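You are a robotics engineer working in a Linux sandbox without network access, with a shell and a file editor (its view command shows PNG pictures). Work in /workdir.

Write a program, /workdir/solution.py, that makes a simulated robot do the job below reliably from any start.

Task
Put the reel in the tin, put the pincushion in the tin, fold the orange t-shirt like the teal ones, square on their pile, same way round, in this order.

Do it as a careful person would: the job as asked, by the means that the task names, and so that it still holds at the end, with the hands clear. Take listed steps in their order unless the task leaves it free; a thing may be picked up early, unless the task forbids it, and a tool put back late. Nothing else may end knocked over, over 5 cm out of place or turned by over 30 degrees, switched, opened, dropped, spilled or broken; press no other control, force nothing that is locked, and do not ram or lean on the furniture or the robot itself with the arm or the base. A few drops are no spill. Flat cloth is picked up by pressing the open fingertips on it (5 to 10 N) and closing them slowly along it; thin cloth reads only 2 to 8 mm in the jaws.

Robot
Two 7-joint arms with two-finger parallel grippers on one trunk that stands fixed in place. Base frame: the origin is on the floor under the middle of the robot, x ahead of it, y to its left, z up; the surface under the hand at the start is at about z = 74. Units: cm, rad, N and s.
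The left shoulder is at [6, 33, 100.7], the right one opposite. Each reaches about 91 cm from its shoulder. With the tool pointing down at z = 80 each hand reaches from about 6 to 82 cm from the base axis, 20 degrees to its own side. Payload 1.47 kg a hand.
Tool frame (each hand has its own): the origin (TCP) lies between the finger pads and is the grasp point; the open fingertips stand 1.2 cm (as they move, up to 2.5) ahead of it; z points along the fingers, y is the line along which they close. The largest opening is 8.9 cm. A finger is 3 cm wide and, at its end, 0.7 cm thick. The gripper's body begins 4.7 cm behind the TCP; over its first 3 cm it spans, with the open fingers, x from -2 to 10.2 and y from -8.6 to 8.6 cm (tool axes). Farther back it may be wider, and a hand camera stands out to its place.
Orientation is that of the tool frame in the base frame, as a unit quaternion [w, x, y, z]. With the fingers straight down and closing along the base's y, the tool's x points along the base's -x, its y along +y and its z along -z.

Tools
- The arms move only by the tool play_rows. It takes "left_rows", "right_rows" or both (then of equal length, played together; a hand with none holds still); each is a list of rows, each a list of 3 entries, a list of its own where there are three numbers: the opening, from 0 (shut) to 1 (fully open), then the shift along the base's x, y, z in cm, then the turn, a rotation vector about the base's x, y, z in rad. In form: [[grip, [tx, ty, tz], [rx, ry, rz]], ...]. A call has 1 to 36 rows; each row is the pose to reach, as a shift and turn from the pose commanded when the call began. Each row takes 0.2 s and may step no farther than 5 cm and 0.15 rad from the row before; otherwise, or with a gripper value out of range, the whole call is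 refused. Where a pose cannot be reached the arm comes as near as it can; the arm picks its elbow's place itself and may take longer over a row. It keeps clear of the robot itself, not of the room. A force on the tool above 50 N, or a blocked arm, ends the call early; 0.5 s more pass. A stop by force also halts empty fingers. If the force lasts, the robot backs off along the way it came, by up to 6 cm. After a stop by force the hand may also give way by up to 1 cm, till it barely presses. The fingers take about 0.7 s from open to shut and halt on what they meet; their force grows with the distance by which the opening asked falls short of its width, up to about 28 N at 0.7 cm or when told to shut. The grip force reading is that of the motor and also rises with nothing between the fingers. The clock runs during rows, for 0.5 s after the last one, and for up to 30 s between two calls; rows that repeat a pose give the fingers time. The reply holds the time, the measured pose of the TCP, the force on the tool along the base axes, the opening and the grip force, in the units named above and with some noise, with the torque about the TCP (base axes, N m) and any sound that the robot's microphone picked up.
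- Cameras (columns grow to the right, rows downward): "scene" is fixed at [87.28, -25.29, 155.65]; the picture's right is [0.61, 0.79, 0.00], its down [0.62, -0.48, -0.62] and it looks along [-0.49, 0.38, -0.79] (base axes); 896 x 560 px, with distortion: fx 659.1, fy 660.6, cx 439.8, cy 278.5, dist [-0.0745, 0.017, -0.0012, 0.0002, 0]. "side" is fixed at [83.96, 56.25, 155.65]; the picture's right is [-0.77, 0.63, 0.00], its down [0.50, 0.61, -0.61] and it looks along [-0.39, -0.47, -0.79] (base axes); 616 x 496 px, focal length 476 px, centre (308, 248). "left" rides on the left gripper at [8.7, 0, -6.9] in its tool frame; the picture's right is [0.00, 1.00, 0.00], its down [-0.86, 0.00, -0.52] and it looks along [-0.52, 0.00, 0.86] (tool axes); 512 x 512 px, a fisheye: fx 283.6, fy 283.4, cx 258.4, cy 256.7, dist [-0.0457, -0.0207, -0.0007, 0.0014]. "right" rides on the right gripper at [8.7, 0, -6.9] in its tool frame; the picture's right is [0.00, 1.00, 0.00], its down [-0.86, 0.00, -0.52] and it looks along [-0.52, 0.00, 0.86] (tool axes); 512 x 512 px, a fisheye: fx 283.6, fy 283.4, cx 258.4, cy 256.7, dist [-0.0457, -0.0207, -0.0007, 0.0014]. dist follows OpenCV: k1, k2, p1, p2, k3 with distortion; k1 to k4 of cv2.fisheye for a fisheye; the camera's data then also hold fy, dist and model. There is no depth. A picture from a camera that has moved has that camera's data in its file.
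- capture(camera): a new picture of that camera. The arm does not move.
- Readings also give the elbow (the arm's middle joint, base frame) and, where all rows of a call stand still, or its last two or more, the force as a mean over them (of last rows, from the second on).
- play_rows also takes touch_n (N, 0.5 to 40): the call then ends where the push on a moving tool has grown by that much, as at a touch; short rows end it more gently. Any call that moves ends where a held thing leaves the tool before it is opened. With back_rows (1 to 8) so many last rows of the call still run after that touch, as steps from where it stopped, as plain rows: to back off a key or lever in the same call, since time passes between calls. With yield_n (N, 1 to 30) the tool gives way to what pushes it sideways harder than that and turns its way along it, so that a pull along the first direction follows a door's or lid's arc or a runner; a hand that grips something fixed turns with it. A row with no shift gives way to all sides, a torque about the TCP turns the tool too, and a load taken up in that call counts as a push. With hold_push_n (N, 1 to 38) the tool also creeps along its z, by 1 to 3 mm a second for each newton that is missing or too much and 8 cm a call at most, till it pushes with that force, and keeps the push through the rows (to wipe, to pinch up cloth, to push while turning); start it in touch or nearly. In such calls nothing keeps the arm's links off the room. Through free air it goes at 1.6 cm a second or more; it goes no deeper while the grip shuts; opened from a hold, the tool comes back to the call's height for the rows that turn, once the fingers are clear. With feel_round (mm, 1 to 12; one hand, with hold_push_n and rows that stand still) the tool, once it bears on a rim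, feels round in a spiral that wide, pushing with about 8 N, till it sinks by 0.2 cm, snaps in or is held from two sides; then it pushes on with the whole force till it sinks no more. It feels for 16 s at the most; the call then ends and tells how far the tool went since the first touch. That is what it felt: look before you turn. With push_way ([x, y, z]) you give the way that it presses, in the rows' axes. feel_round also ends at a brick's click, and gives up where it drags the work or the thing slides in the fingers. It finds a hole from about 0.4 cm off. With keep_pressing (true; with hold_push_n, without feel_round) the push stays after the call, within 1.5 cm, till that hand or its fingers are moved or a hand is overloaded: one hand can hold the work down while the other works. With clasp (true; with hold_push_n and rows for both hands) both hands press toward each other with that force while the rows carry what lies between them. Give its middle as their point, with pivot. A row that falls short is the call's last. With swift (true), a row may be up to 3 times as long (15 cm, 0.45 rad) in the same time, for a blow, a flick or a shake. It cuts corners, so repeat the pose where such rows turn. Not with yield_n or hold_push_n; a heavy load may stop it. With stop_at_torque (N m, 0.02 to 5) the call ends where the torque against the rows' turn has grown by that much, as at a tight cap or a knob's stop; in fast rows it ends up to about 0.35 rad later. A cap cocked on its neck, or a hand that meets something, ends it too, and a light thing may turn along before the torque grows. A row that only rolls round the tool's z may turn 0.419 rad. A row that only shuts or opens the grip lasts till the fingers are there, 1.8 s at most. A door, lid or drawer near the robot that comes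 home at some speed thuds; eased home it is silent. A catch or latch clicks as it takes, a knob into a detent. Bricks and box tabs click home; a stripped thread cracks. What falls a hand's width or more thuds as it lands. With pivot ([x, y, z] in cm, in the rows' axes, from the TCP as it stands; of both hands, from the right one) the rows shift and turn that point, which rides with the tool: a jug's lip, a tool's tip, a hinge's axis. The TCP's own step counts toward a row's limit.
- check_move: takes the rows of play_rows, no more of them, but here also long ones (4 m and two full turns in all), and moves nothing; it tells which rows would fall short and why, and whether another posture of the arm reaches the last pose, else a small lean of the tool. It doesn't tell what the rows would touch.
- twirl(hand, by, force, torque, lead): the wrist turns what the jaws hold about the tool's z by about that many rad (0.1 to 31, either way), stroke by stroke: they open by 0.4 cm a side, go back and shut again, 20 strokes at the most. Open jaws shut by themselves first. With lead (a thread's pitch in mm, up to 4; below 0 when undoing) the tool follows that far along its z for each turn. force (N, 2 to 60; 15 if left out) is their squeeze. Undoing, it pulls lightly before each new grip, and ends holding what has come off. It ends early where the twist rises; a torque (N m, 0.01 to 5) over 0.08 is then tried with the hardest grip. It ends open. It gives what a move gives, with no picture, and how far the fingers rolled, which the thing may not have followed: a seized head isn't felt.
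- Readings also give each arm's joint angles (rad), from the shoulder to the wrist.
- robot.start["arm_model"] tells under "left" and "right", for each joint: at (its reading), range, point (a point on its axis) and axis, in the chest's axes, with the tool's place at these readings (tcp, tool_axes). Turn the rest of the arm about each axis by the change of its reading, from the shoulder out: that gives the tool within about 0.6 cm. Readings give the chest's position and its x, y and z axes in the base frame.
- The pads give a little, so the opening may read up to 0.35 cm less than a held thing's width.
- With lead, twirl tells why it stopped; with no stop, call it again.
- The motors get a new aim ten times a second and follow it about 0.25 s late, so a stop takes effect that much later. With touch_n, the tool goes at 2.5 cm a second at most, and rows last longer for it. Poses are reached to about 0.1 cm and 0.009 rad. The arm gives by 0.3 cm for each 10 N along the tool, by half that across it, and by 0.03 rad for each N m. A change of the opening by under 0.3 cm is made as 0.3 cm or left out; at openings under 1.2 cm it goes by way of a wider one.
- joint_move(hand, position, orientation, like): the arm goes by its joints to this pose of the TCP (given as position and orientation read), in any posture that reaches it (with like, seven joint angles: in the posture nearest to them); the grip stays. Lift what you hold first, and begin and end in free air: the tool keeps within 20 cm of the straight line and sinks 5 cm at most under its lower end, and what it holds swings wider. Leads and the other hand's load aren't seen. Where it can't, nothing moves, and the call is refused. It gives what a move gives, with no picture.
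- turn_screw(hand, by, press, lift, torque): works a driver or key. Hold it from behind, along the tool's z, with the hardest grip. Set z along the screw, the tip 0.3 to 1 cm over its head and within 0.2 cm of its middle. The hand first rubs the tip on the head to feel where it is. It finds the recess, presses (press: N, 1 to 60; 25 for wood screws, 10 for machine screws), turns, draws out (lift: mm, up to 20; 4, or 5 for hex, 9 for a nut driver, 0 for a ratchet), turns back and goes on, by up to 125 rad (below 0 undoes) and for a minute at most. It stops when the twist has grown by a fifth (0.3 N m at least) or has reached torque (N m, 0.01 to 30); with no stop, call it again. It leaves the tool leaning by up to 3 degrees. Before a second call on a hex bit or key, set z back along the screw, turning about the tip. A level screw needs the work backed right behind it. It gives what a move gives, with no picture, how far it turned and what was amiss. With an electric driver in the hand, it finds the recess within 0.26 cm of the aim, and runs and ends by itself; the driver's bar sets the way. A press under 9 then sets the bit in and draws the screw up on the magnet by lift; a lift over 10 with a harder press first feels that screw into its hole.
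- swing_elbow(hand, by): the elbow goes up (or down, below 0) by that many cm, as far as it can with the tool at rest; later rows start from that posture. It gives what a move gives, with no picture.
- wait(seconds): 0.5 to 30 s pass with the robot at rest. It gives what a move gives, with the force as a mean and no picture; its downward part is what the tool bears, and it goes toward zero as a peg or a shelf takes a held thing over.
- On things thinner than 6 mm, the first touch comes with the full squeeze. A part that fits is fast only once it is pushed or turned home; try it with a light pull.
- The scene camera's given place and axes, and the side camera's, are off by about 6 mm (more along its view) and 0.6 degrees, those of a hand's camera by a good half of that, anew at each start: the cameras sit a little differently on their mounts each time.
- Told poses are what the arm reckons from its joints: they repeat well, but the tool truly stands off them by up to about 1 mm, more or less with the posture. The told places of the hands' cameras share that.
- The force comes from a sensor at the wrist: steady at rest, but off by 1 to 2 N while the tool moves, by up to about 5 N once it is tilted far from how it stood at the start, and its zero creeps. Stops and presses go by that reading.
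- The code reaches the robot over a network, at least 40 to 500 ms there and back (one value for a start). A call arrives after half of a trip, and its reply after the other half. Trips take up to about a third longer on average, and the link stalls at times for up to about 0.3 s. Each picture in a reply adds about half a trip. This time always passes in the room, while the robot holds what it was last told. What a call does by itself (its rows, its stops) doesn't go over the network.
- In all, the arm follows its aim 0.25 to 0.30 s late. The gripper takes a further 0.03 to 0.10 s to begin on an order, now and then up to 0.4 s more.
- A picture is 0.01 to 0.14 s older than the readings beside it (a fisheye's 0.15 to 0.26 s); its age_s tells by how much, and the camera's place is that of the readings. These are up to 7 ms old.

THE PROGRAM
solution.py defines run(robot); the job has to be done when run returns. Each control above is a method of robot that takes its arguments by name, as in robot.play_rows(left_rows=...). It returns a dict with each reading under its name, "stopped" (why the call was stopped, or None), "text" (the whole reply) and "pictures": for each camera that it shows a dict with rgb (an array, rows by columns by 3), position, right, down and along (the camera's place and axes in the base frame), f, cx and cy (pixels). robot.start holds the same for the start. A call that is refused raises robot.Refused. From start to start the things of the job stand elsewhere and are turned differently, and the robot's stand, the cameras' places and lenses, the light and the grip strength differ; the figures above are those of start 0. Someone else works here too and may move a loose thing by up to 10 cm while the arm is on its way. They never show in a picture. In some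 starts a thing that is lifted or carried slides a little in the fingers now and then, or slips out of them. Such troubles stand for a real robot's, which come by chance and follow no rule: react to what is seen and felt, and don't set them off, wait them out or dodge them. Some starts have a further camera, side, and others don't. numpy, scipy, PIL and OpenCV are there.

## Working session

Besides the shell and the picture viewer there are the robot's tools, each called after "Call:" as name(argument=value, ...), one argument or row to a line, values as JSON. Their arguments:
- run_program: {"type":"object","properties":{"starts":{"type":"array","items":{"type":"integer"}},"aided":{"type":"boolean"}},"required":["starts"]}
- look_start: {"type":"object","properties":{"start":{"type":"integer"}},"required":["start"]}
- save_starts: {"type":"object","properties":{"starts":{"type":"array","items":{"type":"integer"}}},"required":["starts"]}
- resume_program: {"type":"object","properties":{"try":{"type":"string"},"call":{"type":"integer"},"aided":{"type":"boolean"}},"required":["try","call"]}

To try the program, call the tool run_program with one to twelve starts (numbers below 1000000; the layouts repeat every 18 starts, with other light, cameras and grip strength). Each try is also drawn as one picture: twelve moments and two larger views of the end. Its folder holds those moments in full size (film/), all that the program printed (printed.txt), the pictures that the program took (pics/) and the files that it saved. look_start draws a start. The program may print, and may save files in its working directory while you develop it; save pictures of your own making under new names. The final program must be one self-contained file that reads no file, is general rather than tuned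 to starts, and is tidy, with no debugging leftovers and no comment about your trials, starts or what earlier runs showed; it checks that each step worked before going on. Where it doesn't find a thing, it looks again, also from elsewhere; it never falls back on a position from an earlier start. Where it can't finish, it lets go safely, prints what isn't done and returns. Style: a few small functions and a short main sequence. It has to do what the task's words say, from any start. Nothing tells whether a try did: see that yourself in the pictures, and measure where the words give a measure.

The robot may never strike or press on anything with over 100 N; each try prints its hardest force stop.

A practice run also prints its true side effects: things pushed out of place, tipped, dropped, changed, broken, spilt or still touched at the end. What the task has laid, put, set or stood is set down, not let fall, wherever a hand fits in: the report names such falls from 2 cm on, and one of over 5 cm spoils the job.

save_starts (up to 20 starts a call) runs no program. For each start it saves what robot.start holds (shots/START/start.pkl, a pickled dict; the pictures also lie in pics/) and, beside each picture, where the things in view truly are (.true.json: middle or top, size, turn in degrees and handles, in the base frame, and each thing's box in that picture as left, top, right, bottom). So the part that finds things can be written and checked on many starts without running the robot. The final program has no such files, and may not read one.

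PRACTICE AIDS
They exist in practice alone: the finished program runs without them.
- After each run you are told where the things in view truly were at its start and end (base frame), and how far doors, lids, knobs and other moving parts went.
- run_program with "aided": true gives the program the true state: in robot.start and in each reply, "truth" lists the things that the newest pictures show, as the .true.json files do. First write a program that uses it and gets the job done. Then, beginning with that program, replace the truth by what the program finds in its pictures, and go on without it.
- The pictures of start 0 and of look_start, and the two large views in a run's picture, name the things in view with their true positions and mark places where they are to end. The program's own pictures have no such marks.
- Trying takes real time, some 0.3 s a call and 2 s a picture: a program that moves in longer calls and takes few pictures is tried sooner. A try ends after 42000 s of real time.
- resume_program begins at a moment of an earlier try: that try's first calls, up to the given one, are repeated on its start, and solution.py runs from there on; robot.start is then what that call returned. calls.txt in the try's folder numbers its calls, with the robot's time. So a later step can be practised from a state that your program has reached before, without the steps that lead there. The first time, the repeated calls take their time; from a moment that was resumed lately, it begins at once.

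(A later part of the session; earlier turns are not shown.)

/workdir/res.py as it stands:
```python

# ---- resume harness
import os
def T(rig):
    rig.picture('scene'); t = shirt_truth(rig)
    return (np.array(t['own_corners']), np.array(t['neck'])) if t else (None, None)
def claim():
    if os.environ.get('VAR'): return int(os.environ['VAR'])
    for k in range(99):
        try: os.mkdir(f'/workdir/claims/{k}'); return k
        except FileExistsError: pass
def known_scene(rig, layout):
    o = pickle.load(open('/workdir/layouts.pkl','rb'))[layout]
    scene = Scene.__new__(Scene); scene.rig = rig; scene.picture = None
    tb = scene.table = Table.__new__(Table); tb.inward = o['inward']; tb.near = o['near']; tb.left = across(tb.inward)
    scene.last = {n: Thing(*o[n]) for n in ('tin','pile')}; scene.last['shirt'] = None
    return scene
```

```bash
cd /workdir; ls; wc -l src/*; cat build.sh; cat /tmp/b.txt | tail -150
```

```text
build.sh
cam.py
claims
dry.py
dryres.py
exp.py
fake.py
kin.py
lay.py
layouts.pkl
layouts.py
lib0.py
lib1.py
log.txt
mont.py
old
ortho.py
pics
res.py
runs
seq.py
shots
solution.py
src
st2.py
stage.py
start0
t.py
t2.py
t3.py
tv.py
view
which.py
  320 src/a_motion.py
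  209 src/b_vision.py
  169 src/c_tin.py
  262 src/d_shape.py
   83 src/dbg.py
  249 src/e_air.py
  160 src/f_fold.py
   69 src/g_pile.py
   40 src/z_main.py
 1561 total
#!/bin/bash
# build.sh exp|res|dbg|final
cd /workdir
if [ "$1" = exp ]; then cat src/[a-z]_*.py which.py src/dbg.py exp.py > solution.py
elif [ "$1" = res ]; then cat src/[a-z]_*.py which.py src/dbg.py res.py exp.py > solution.py; rm -rf claims; mkdir claims; chmod 777 claims
elif [ "$1" = dbg ]; then cat src/[a-z]_*.py which.py src/dbg.py > solution.py
else cat src/[a-z]_*.py > solution.py; fi
python3 -c "import ast;ast.parse(open('/workdir/solution.py').read())"
== 1
  lanes (s-1 d46 a180) (s-1 d46 a180) short 0.0 pile (s-35 d34 a26)
  slide 0 (s-1 d33 a-178) (s-1 d35 a-180)
  across (s-1 d47 a-179) pull 14 (s-1 d30 a1)
  slide 4.2 (s-35 d35 a26) (s-25 d22 a9)
  lay (s-1 d30 a1) (s-25 d22 a10) space 2.7 radii [63, 83, 71]
  slide 4.9 (s-25 d22 a10) (s-35 d35 a26)
  t 188
    #125 play_ 2 ['carry:1310', 'lay_on_pile:1423']  ['!! left q3 0.0 q4 1.11 q5 0.2 q6 1.0 q7 2.7']
    #127 play_ 5 ['let_go:999', 'lay_on_pile:1425']  ['!! left q3 0.1 q4 1.14 q5 0.2 q6 1.0 q7 2.7']
== 7
  lanes (s21 d46 a180) (s21 d46 a180) short 5.5 pile (s-17 d27 a-20)
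  slide 4.2 (s-17 d27 a-20) (s-37 d27 a-0)
  lanes (s1 d46 a180) (s1 d46 a180) short 0.0 pile (s-37 d27 a-1)
  slide 0 (s0 d33 a-178) (s1 d35 a-180)
  across (s1 d47 a-180) pull 15 (s1 d29 a0)
  slide 4.2 (s-37 d27 a-1) (s-28 d18 a6)
  lay (s1 d29 a0) (s-28 d18 a6) space 8.2 radii [63, 83, 71]
  slide 4.9 (s-27 d18 a6) (s-17 d27 a-20)
  t 219
== 10
  lanes (s17 d46 a180) (s17 d46 a180) short 8.5 pile (s-21 d28 a-5)
  slide 4.2 (s-21 d28 a-5) (s-32 d28 a0)
  lanes (s5 d46 a180) (s5 d46 a180) short 4.0 pile (s-32 d28 a-0)
  slide 0 (s4 d29 a-178) (s5 d35 a179)
  across (s5 d47 a179) pull 22 (s5 d23 a-1)
  slide 4.2 (s-32 d28 a-0) (s-23 d17 a11)
  lay (s5 d23 a-1) (s-23 d17 a10) space 7.1 radii [65, 83, 71]
  slide 4.9 (s-23 d17 a10) (s-21 d28 a-5)
  t 210
== 12
  lanes (s3 d46 a180) (s3 d46 a180) short 0.0 pile (s-31 d32 a29)
  slide 0 (s2 d33 a-178) (s2 d35 a-180)
  across (s2 d47 a-180) pull 16 (s2 d28 a0)
  slide 4.2 (s-31 d32 a29) (s-23 d23 a11)
  lay (s2 d29 a1) (s-23 d23 a12) space 3.9 radii [64, 83, 71]
  slide 4.9 (s-22 d23 a12) (s-31 d32 a29)
  t 204
    #125 play_ 2 ['carry:1310', 'lay_on_pile:1423']  ['!! left q3 0.1 q4 1.12 q5 0.2 q6 1.0 q7 2.7']
    #127 play_ 5 ['let_go:999', 'lay_on_pile:1425']  ['!! left q3 0.1 q4 1.15 q5 0.2 q6 1.0 q7 2.7']
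== 13
  lanes (s10 d46 a180) (s10 d46 a180) short 0.0 pile (s-27 d19 a10)
  slide 4.2 (s-27 d19 a10) (s-37 d19 a-0)
  lanes (s0 d46 a180) (s0 d46 a180) short 0.0 pile (s-37 d19 a1)
  slide 0 (s-1 d33 a-178) (s-1 d35 a-180)
  across (s-0 d47 a-180) pull 15 (s-1 d30 a0)
  slide 4.2 (s-37 d19 a1) (s-31 d14 a1)
  lay (s-0 d30 a0) (s-31 d14 a1) space 11.1 radii [63, 83, 71]
  slide 4.9 (s-31 d14 a1) (s-27 d19 a10)
  t 209
== 14
  lanes (s32 d46 a180) (s32 d46 a180) short 12.0 pile (s-4 d29 a4)
  slide 4.2 (s-4 d29 a4) (s-24 d29 a0)
  lanes (s13 d46 a180) (s13 d46 a180) short 1.0 pile (s-24 d29 a0)
  slide 0 (s12 d32 a-178) (s12 d35 a-180)
  across (s12 d47 a-180) pull 20 (s12 d24 a0)
  slide 4.2 (s-24 d29 a0) (s-20 d24 a11)
  lay (s12 d24 a0) (s-20 d24 a10) space 12.1 radii [65, 83, 70]
  slide 4.9 (s-20 d24 a10) (s-4 d29 a4)
  t 204
    #108 play_ 24 ['carry:1310', 'fold_across:1354']  ['!! arms -7 L3 R3 row7']
== 15
  lanes (s10 d46 a180) (s10 d46 a180) short 4.5 pile (s-27 d20 a34)
  slide 4.2 (s-27 d20 a34) (s-37 d20 a0)
  lanes (s0 d46 a180) (s0 d46 a180) short 5.0 pile (s-37 d20 a2)
  slide 0 (s-1 d28 a-178) (s-0 d35 a180)
  across (s-0 d47 a180) pull 19 (s-0 d25 a-0)
  slide 4.2 (s-37 d20 a2) (s-28 d12 a5)
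  lay (s0 d25 a0) (s-28 d12 a5) space 8.6 radii [63, 83, 71]
  slide 4.9 (s-28 d12 a5) (s-27 d20 a34)
  t 208
== 16
  lanes (s-4 d46 a180) (s-4 d46 a180) short 0.0 pile (s-38 d35 a-15)
  slide 0 (s-5 d33 a-178) (s-5 d35 a-180)
  across (s-5 d47 a-180) pull 17 (s-5 d28 a0)
  slide 4.2 (s-38 d35 a-15) (s-28 d18 a8)
  lay (s-5 d28 a0) (s-28 d18 a7) space 2.7 radii [64, 83, 72]
  slide 4.9 (s-28 d18 a7) (s-38 d35 a-14)
  t 214
    #131 play_ 2 ['carry:1310', 'lay_on_pile:1423']  ['!! left q3 0.0 q4 1.07 q5 0.2 q6 1.0 q7 2.7']
    #133 play_ 5 ['let_go:999', 'lay_on_pile:1425']  ['!! left q3 0.1 q4 1.10 q5 0.2 q6 1.0 q7 2.7']
== 17
  lanes (s7 d46 a180) (s7 d46 a180) short 0.0 pile (s-32 d23 a0)
  tin [4. 8.]
  slide 0 (s6 d33 a-178) (s6 d34 a180)
  across (s6 d47 a-180) pull 18 (s6 d27 a0)
  slide 4.2 (s-31 d23 a0) (s-27 d18 a5)
  lay (s6 d27 a0) (s-27 d18 a5) space 12.9 radii [64, 83, 71]
  slide 4.9 (s-27 d18 a4) (s-31 d23 a0)
  tin [-4. -8.]
  t 211
```

```bash
cd /workdir; cat src/a_motion.py src/b_vision.py
```

```text
"""Put the reel and the pincushion in the tin, then fold the orange t-shirt onto the teal pile.

Lengths are in cm in the base frame; tilts and rolls are in degrees.
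"""
from itertools import product

import cv2
import numpy as np
from scipy import ndimage
from scipy.interpolate import CubicHermiteSpline
from scipy.optimize import least_squares
from scipy.spatial.transform import Rotation as Rot

HANDS = ('left', 'right')
OTHER = {'left': 'right', 'right': 'left'}
SIDE = {'left': 1, 'right': -1}
SHOULDER = {h: np.array([6., 33. * SIDE[h], 100.7]) for h in HANDS}
UP = np.array([0., 0., 1.])
TABLE = 74.          # height of the table top
OPEN = 8.88          # widest opening of the jaws
TIPS = 2.4           # how far nearly shut fingertips stand ahead of the TCP
REACH = 63.          # farthest that the wrist is taken from the shoulder


class Failed(Exception):
    """A step didn't work."""


# ---------------------------------------------------------------- geometry

def unit(v):
    v = np.asarray(v, float)
    return v / (np.linalg.norm(v) + 1e-12)


def at(p, z):
    return np.array([p[0], p[1], z], float)


def level(v):
    return unit(at(v, 0))


def across(v):
    """The level direction a quarter turn to the left of v."""
    return level([-v[1], v[0]])


def turned(v, degrees):
    return Rot.from_rotvec(UP * np.radians(degrees)).apply(v)


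def angle(a, b):
    """By how many degrees the level direction b lies to the left of a."""
    return np.degrees(np.arctan2(across(a) @ b, level(a) @ b))


def gap(a, b):
    return float(np.hypot(a[0] - b[0], a[1] - b[1]))


def outward(hand, p):
    return level(at(p, 0) - SHOULDER[hand])


def nearest_hand(*points):
    return min(HANDS, key=lambda h: max(gap(p, SHOULDER[h]) for p in points))


def handiest(*points):
    """The hand that is least stretched or cramped at the points."""
    return min(HANDS, key=lambda h: max(abs(gap(p, SHOULDER[h]) - 55) for p in points))


def wrist_axes(hand, p, z):
    """Tool axes for the direction z with the last joint in mid range: camera outside or on top."""
    x = unit(np.cross(z, across(outward(hand, p - 24.7 * z))))
    return np.stack([x, np.cross(z, x), z], 1)


def wrist(hand, p, z):
    """The wrist's place as seen from the shoulder."""
    return p - 24.7 * z - 7.6 * wrist_axes(hand, p, z)[:, 0] - SHOULDER[hand]


def lean(way, tilt):
    return np.sin(np.radians(tilt)) * level(way) - np.cos(np.radians(tilt)) * UP


def at_ease(hand, p, z):
    """Whether the arm is neither stretched nor cramped with the tool at p, pointing along z."""
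    w = wrist(hand, p, z)
    return 28 < np.linalg.norm(w) < REACH and w @ outward(hand, p) > 22


def least_tilt(hand, p, way, wish=0):
    """The lean toward way that is nearest to wish and leaves the arm at ease, or None."""
    tilts = sorted(range(-44, 91, 2), key=lambda t: abs(t - wish))
    return next((tilt for tilt in tilts if at_ease(hand, p, lean(way, tilt))), None)


def rolled(hand, p, z, roll):
    return Rot.from_matrix(wrist_axes(hand, p, z)) * Rot.from_rotvec([0, 0, np.radians(roll)])


def roll_of(hand, p, turn):
    axes = turn.as_matrix()
    x = wrist_axes(hand, p, axes[:, 2]).T @ axes[:, 0]
    return np.degrees(np.arctan2(x[1], x[0]))


def facing(hand, p, tilt=0):
    """Tool orientation at p that leans away from the shoulder by tilt, or as the reach needs it."""
    needed = least_tilt(hand, p, outward(hand, p), tilt)
    if needed is None:
        needed = 60 if gap(p, SHOULDER[hand]) > 50 else -44
    return rolled(hand, p, lean(outward(hand, p), needed), 0)


def squared(hand, p, camera, way, tilt=0):
    """Orientation with the camera on the given side, leaning toward way by tilt or as the reach needs it."""
    needed = least_tilt(hand, p, way, tilt)
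    if needed is None:
        return None
    z = lean(way, needed)
    x = Rot.from_rotvec(across(way) * -np.radians(needed)).apply(level(camera))
    return Rot.from_matrix(np.stack([x, np.cross(z, x), z], 1))


def beside(hand, p, closing):
    """The camera's side, away from the shoulder, for jaws that close along the given line."""
    return across(closing) * (1 if across(closing) @ outward(hand, p) >= 0 else -1)


def upright(hand, p, closing, tilt=0):
    """Orientation with both fingertips level, closing along the given line, leaning only for reach."""
    way = beside(hand, p, closing)
    return squared(hand, p, way, way, tilt)


def slanted(hand, p, camera, scoop=0):
    """Orientation with its x near the camera's way and the tool pointing to the left of that by about scoop, or None."""
    camera, side, wish = level(camera), across(camera), np.degrees(np.arcsin(unit(camera)[2]))
    for slope, tilt in sorted(product(range(-60, 61, 3), range(-24, 71, 3)),
                              key=lambda t: 2.5 * abs(t[0] - scoop) + abs(t[1] - wish)):
        down = lean(side, slope)
        z = np.cos(np.radians(tilt)) * down + np.sin(np.radians(tilt)) * camera
        if at_ease(hand, p, z):
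            y = np.cross(down, camera)
            return Rot.from_matrix(np.stack([np.cross(y, z), y, z], 1))
    return None


def in_reach(hand, p, turn):
    """The pose, leant outward about the fingertips if the arm would not reach it otherwise."""
    tips, nudge = p + TIPS * turn.apply(UP), Rot.from_rotvec(across(outward(hand, p)) * -.02)
    for _ in range(50):
        stretch = [np.linalg.norm(wrist(hand, p, t.apply(UP))) for t in (turn, nudge * turn)]
        if stretch[0] < REACH + .5 or stretch[1] > stretch[0]:
            break
        turn = nudge * turn
        p = tips - TIPS * turn.apply(UP)
    return p, turn


def tips_at(p, turn, clearance):
    """The TCP's place when the nearly shut fingertips are so far above the table at p."""
    x, y, z = turn.as_matrix().T
    knuckles = .6 + 5.8 * abs(y[2]) - 7 * abs(z[2])
    return at(p, TABLE + max(clearance + .8 * abs(x[2]) + .7 * abs(y[2]), knuckles)) - TIPS * z


def carrying(hand, p, clearance, camera):
    """A waypoint with the fingertips so far above p, or as near as they get, and the camera on the given side."""
    way = outward(hand, p)
    for back in range(40):
        turn = squared(hand, at(p - back * way, TABLE + clearance + TIPS), camera, way)
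        if turn is not None:
            return tips_at(p - back * way, turn, clearance), turn, None
    raise Failed('a place is out of reach')


def touching(hand, p, clearance, camera, scoop=0):
    """Like carrying, but with both fingertips level, or the left-pointing slope given by scoop, where reach allows."""
    turn = slanted(hand, at(p, TABLE + clearance + TIPS), camera, scoop)
    return carrying(hand, p, clearance, camera) if turn is None else (tips_at(p, turn, clearance), turn, None)


def elbow_up(hand, p, tilt):
    """Joint angles for p with the elbow on top and the tool leaning outward."""
    way = outward(hand, p)
    w = wrist(hand, p, lean(way, tilt))
    upper, fore = 29.77, 35.13
    bend = np.arccos(np.clip((w @ w - upper ** 2 - fore ** 2) / (2 * upper * fore), -1, 1))
    q2 = np.arctan2(w @ way, w[2]) - np.arctan2(fore * np.sin(bend), upper + fore * np.cos(bend)) - .177
    q4 = bend + .4
    return [-SIDE[hand] * np.arctan2(way[1], way[0]), q2, 0., q4, 0., np.pi - np.radians(tilt) - q2 - q4, 0.]


def between(hand, a, b, t):
    """The pose at the share t of the way from a to b, with lean and roll blended as the arm sees them."""
    def plane(p):
        return np.stack([outward(hand, p), across(outward(hand, p)), UP], 1)

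    p = a[0] + (b[0] - a[0]) * t
    za, zb = (plane(pose[0]).T @ pose[1].apply(UP) for pose in (a, b))
    ra, rb = roll_of(hand, a[0], a[1]), roll_of(hand, b[0], b[1])
    return p, rolled(hand, p, plane(p) @ unit(za + (zb - za) * t), ra + (rb - ra) * t), a[2] + (b[2] - a[2]) * t


# ---------------------------------------------------------------- the robot

class Rig:
    """Moves the hands through waypoints (place, orientation, opening in cm); None keeps a value."""

    def __init__(self, robot):
        self.robot = robot
        self.state = dict(robot.start)
        self.jaws = {h: 0. if robot.start[h + '_finger_force'] > 8 else self.opening(h) for h in HANDS}

    def call(self, tool, **arguments):
        reply = getattr(self.robot, tool)(**arguments)
        self.state.update(reply)
        return reply

    def place(self, hand):
        return np.array(self.state[hand + '_position'], float)

    def turn(self, hand):
        return Rot.from_quat(np.roll(self.state[hand + '_orientation'], -1))

    def opening(self, hand):
        return self.state[hand + '_opening']

    def force(self, hand):
        return np.array(self.state[hand + '_contact_force'], float)

    def picture(self, camera):
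        picture = dict(self.call('capture', camera=camera)['pictures'][camera])
        picture['jaws'] = self.opening(camera) if camera in HANDS else None
        return picture

    def unwind(self, hand, p, tilt):
        """Go by the joints to p, with the elbow up and the wrist in mid range."""
        turn = rolled(hand, p, lean(outward(hand, p), tilt), 0)
        self.call('joint_move', hand=hand, position=p.tolist(), orientation=np.roll(turn.as_quat(), 1).tolist(),
                  like=[float(q) for q in elbow_up(hand, p, tilt)])

    def raise_elbow(self, hand):
        """Bring the elbow back on top if it has drifted to a side."""
        way = level(wrist(hand, self.place(hand), self.turn(hand).apply(UP)))
        if abs((np.array(self.state[hand + '_elbow']) - SHOULDER[hand]) @ across(way)) > 8:
            self.call('swing_elbow', hand=hand, by=10)

    def _rows(self, ways, step, turn):
        now = {h: (self.place(h), self.turn(h), self.jaws[h]) for h in ways}
        poses = {h: [now[h]] for h in ways}
        for k in range(max(map(len, ways.values()))):
            aims, count = {}, 1
            for hand, way in ways.items():
                point = way[k] if k < len(way) else (None, None, None)
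                p, aim, jaws = (old if new is None else new for old, new in zip(now[hand], point))
                aims[hand] = (*in_reach(hand, p, aim), jaws)
                count = max(count, *point[3:], int(np.ceil(np.linalg.norm(aims[hand][0] - now[hand][0]) / step)))
            for _ in range(8):
                legs = {h: [now[h]] + [between(h, now[h], aims[h], (i + 1) / count) for i in range(count)] for h in ways}
                widest = max((b[1] * a[1].inv()).magnitude() for leg in legs.values() for a, b in zip(leg, leg[1:]))
                if widest <= turn:
                    break
                count = min(max(count + 1, int(count * widest / turn)), 72)
            for hand in ways:
                poses[hand] += legs[hand][1:]
            now = aims
        return poses

    def move(self, ways, step=4.8, **options):
        """Play the waypoints of one or both hands; a fourth entry is a leg's least number of rows.

        Returns True if the hands got there without a stop.
        """
        ways = {h: way if isinstance(way, list) else [way] for h, way in ways.items()}
        poses = self._rows(ways, step, .43 if options.get('swift') else .143)
        for first in range(0, max(map(len, poses.values())) - 1, 36):
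            rows = {}
            for hand, path in poses.items():
                p0, turn0, _ = path[first]
                part = path[first + 1:first + 37]
                rows[hand + '_rows'] = [[float(np.clip(jaws / OPEN, 0, 1)), (p - p0).tolist(),
                                         (turn * turn0.inv()).as_rotvec().tolist()] for p, turn, jaws in part]
                self.jaws[hand] = part[-1][2]
            if self.call('play_rows', **rows, **options)['stopped']:
                return False
        return all(np.linalg.norm(self.place(h) - poses[h][-1][0]) < 1.5 for h in ways)

    def travel(self, hand, p, turn, jaws=None):
        """Waypoints that take a hand to p over everything on the table."""
        here, safe = self.place(hand), TABLE + 15
        way = [(at(here, safe), None, None)] if here[2] < safe - 2 and gap(here, p) > 4 else []
        if p[2] < safe - 2 and gap(here, p) > 4:
            way.append((at(p, safe), turn, jaws))
        return way + [(p, turn, jaws)]

    def rest(self, hand):
        """Waypoints that take a hand out of the other's way."""
        p = np.array([37., 36. if hand == 'left' else -44., 120.])
        return self.travel(hand, p, facing(hand, p), OPEN)

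    def reach(self, aims):
        """Take hands to their aims (place, orientation, opening); a hand without one, which is empty, makes room."""
        ways = {hand: self.travel(hand, *aim) for hand, aim in aims.items()}
        for hand, aim in aims.items():
            other = OTHER[hand]
            if other not in aims and gap(self.place(other), self.rest(other)[-1][0]) > 5:
                ways[other] = self.rest(other)
                if gap(self.place(other), aim[0]) < 35:
                    ways[hand] = [(None, None, None)] * len(ways[other]) + ways[hand]
        arrived = self.move(ways)
        for hand in ways:
            self.raise_elbow(hand)
        return arrived

# ---------------------------------------------------------------- seeing

HUES = {'orange': (12, 34, .4), 'red': (-15, 11, .42), 'blue': (205, 245, .33), 'teal': (150, 192, .25),
        'yellow': (36, 70, .25)}     # from, to, least saturation


def project(picture, points):
    """Pixel columns and rows of points, and whether the camera has a free view of them."""
    axes = np.array([picture['right'], picture['down'], picture['along']], 'f4')
    x, y, z = np.moveaxis((points - np.array(picture['position'])).astype('f4') @ axes.T, -1, 0)
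    k = picture.get('dist', np.zeros(5))
    if picture.get('model') == 'fisheye':
        r = np.hypot(x, y) + 1e-6
        theta = np.arctan2(r, z)
        scale = theta * np.polyval([*k[3::-1], 1], theta ** 2) / r
        u, v = x * scale, y * scale
        between_fingers = (np.abs(u) < .29) & (v < .5) & ((picture.get('jaws') or 0) > 8.5)
        free = (theta < 1.) & ((v < .06) | between_fingers)
    else:
        u, v = x / np.maximum(z, 1), y / np.maximum(z, 1)
        r2 = np.minimum(u * u + v * v, 2)
        scale = np.polyval([k[4], k[1], k[0], 1], r2)
        u, v, free = u * scale, v * scale, (z > 1) & (r2 < 1.2)
    u, v = u * picture['f'] + picture['cx'], v * picture.get('fy', picture['f']) + picture['cy']
    height, width = picture['rgb'].shape[:2]
    return u.astype('f4'), v.astype('f4'), free & (u > 1) & (v > 1) & (u < width - 2) & (v < height - 2)


class Map:
    """A picture redrawn to scale on a square of a plane, level unless other axes are given."""

    def __init__(self, picture, middle, half, cell, rows=(1, 0, 0), columns=(0, 1, 0)):
        self.cell, self.axes = cell, np.array([rows, columns], float)
        self.origin = middle - half * self.axes.sum(0)
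        size = int(2 * half / cell) + 1
        self.points = self.spot(np.moveaxis(np.indices((size, size)), 0, -1))
        u, v, self.seen = project(picture, self.points)
        self.rgb = cv2.remap(picture['rgb'], u, v, cv2.INTER_LINEAR)
        hsv = cv2.cvtColor(cv2.blur(self.rgb.astype('f4') / 255, (2, 2)), cv2.COLOR_RGB2HSV)
        self.hue, self.saturation, self.value = (hsv[..., 0] + 30) % 360 - 30, hsv[..., 1], hsv[..., 2]

    def spot(self, index):
        return self.origin + np.asarray(index) @ self.axes * self.cell

    def sample(self, image, points):
        index = (points - self.origin) @ self.axes.T / self.cell
        return ndimage.map_coordinates(image.astype('f4'), np.moveaxis(index, -1, 0), order=1)

    def colour(self, name):
        low, high, strength = HUES[name]
        return (self.hue > low) & (self.hue < high) & (self.saturation > strength) & (self.value > .1) & self.seen

    def morph(self, mask, operation, width):
        size = int(width / self.cell) | 1
        disc = cv2.getStructuringElement(cv2.MORPH_ELLIPSE, (size, size))
        return cv2.morphologyEx(mask.astype('u1'), operation, disc) > 0

    def area(self, mask):
        return mask.sum() * self.cell ** 2

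    def blobs(self, mask, least, most=np.inf):
        """The filled patches of a mask with an area in the given range, largest first."""
        labels, _ = ndimage.label(ndimage.binary_fill_holes(mask))
        areas = np.bincount(labels.ravel()) * self.cell ** 2
        return [labels == i for i in np.argsort(-areas) if i and least < areas[i] < most]

    def whole(self, mask):
        """Whether a patch lies entirely within what was seen."""
        rim = ndimage.binary_dilation(mask, iterations=2)
        return self.seen[rim].all() and not (rim[[0, -1]].any() or rim[:, [0, -1]].any())

    def box(self, mask):
        """Middle, long direction, length and width of the smallest rectangle round a patch."""
        middle, (a, b), turn = cv2.minAreaRect(np.argwhere(mask).astype('f4'))
        turn = np.radians(turn if a >= b else turn + 90)
        return Thing(self.spot(middle), np.array([np.cos(turn), np.sin(turn)]) @ self.axes,
                     (max(a, b) + .5) * self.cell, (min(a, b) + .5) * self.cell)


class Thing:
    """A rectangle on the table."""

    def __init__(self, middle, way, length, width):
        self.middle, self.way, self.length, self.width = middle, way, length, width

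    def distance(self, points):
        """How far points lie outside the rectangle (below 0: inside)."""
        offset = points - self.middle
        along = np.abs(offset @ self.way) - self.length / 2
        side = np.abs(offset @ across(self.way)) - self.width / 2
        return np.hypot(np.maximum(along, 0), np.maximum(side, 0)) + np.minimum(np.maximum(along, side), 0)

    def outline(self):
        grid = np.linspace(-.5, .5, 5)
        return np.array([self.middle + a * self.length * self.way + b * self.width * across(self.way)
                         for a in grid for b in grid if .5 in (abs(a), abs(b))])


def brightness_steps(picture, middle):
    """Places in the table's plane where bright meets dark, each with the way to the dark side."""
    view = Map(picture, at(middle, TABLE), 80, .5)
    slope = np.stack(np.gradient(cv2.GaussianBlur(np.log(view.value + .03), (0, 0), 1.5)), -1)
    steep = np.linalg.norm(slope, axis=-1)
    strong = ndimage.binary_erosion(view.seen, iterations=5) & (steep > .035) & ~view.morph(
        view.saturation > .4, cv2.MORPH_DILATE, 4)
    return np.hstack([view.points[strong][:, :2], -slope[strong] / steep[strong][:, None]])


def longest_step(steps, way, low, high):
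    """The weight and the place along way of the longest straight step that gets darker that way."""
    votes, places = np.histogram(steps[steps[:, 2:] @ way[:2] > .97, :2] @ way[:2], np.arange(low, high, .5))
    votes = ndimage.gaussian_filter1d(votes.astype(float), 2)
    return votes.max(), places[votes.argmax()] + .25


class Table:
    """The table's near edge: the longest straight step from bright floor to dark top."""

    def __init__(self, pictures):
        steps = np.concatenate([brightness_steps(picture, (50, -15)) for picture in pictures])
        ways = [turned([1, 0, 0], degrees) for degrees in np.arange(-65, 65.1, .5)]
        self.inward = max(ways, key=lambda way: longest_step(steps, way, 28, 70)[0])
        self.left = across(self.inward)
        weight, self.near = longest_step(steps, self.inward, 28, 70)
        if not weight:
            raise Failed("the table's edge was not found")

    def free_to_right(self, picture, p):
        """How far the table is seen to go on to the right of p."""
        weight, end = longest_step(brightness_steps(picture, p), self.left, p @ self.left - 50, p @ self.left - 10)
        return p @ self.left - end if weight > 15 else 0

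    def depth(self, points):
        return points @ self.inward - self.near

    def spot(self, sideways, depth, height=0.):
        return self.left * sideways + self.inward * (self.near + depth) + UP * (TABLE + height)

    def covers(self, points):
        return (self.depth(points) > -2) & (self.depth(points) < 66)


def see_small(view, on_table, colour):
    """The reel (orange, with pale ends) or the pincushion (red, on a pale base)."""
    coloured = view.colour(colour) & on_table
    if colour == 'red':
        found = view.blobs(view.morph(coloured, cv2.MORPH_OPEN, 1.2), 5, 30)
    else:
        least = view.rgb.min(-1)
        pale = (least > 1.35 * np.median(least[on_table & view.seen])) & on_table
        shirt = view.morph(view.morph(coloured, cv2.MORPH_CLOSE, .6), cv2.MORPH_OPEN, 5)
        coloured &= ~view.morph(shirt, cv2.MORPH_DILATE, 1)
        pale &= view.morph(coloured, cv2.MORPH_DILATE, 2)
        found = view.blobs(view.morph(view.morph(coloured | pale, cv2.MORPH_CLOSE, .6), cv2.MORPH_OPEN, 1.6), 5, 30)
        found = [b for b in found if view.area(b & pale) > .35 and view.area(b & coloured) > 2]
        found.sort(key=lambda b: -view.area(b & pale))
    return next((view.box(b) for b in found if view.whole(b)), None)


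def see_tin(view, on_table):
    mask = view.morph(view.colour('blue') & on_table, cv2.MORPH_CLOSE, 1.5)
    found = view.blobs(view.morph(mask, cv2.MORPH_OPEN, .8), 90, 280)
    return next((view.box(b) for b in found if view.whole(b)), None)


def see_pile(view, on_table):
    """The teal pile, with its direction toward the collar."""
    found = view.blobs(view.morph(view.colour('teal') & on_table, cv2.MORPH_OPEN, 2), 250, 800)
    if not found or not view.whole(found[0]):
        return None
    pile = view.box(found[0])
    shade = np.log(view.value + .03)
    marks = np.abs(ndimage.gaussian_filter(shade, .3 / view.cell) - ndimage.gaussian_filter(shade, 1. / view.cell))
    ends = [Thing(pile.middle + sign * 5.5 * pile.way, pile.way, 6, 11).distance(view.points) < 0 for sign in (1, -1)]
    if marks[ends[1]].mean() > marks[ends[0]].mean():
        pile.way = -pile.way
    return pile


def see_shirt(view, on_table, colours=('orange',)):
    """The largest patch of cloth in the given colours, or None."""
    mask = view.morph(np.any([view.colour(name) for name in colours], axis=0) & on_table, cv2.MORPH_CLOSE, .8)
    found = view.blobs(view.morph(mask, cv2.MORPH_OPEN, .8), 120)
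    return found[0] if found else None


def see_heap(view, on_table):
    mask = see_shirt(view, on_table)
    return view.box(mask) if mask is not None and view.whole(mask) else None


SEEN_AT = {'reel': 1.6, 'pincushion': 2.2, 'tin': 3.2, 'pile': 4., 'shirt': 1.}    # height of each outline


def see(name, picture, table, near=None):
    """Find a thing in a picture, near a given place or anywhere on the table; None if it isn't there."""
    z = TABLE + SEEN_AT[name]
    if near is None:
        view = Map(picture, at(picture['position'], z), 55, .25)
    else:
        view = Map(picture, at(near, z), 34 if name in ('pile', 'shirt') else 22, .15)
    on_table = table.covers(view.points) & view.seen
    if not on_table.any():
        return None
    if name in ('reel', 'pincushion'):
        return see_small(view, on_table, 'orange' if name == 'reel' else 'red')
    return {'tin': see_tin, 'pile': see_pile, 'shirt': see_heap}[name](view, on_table)
```

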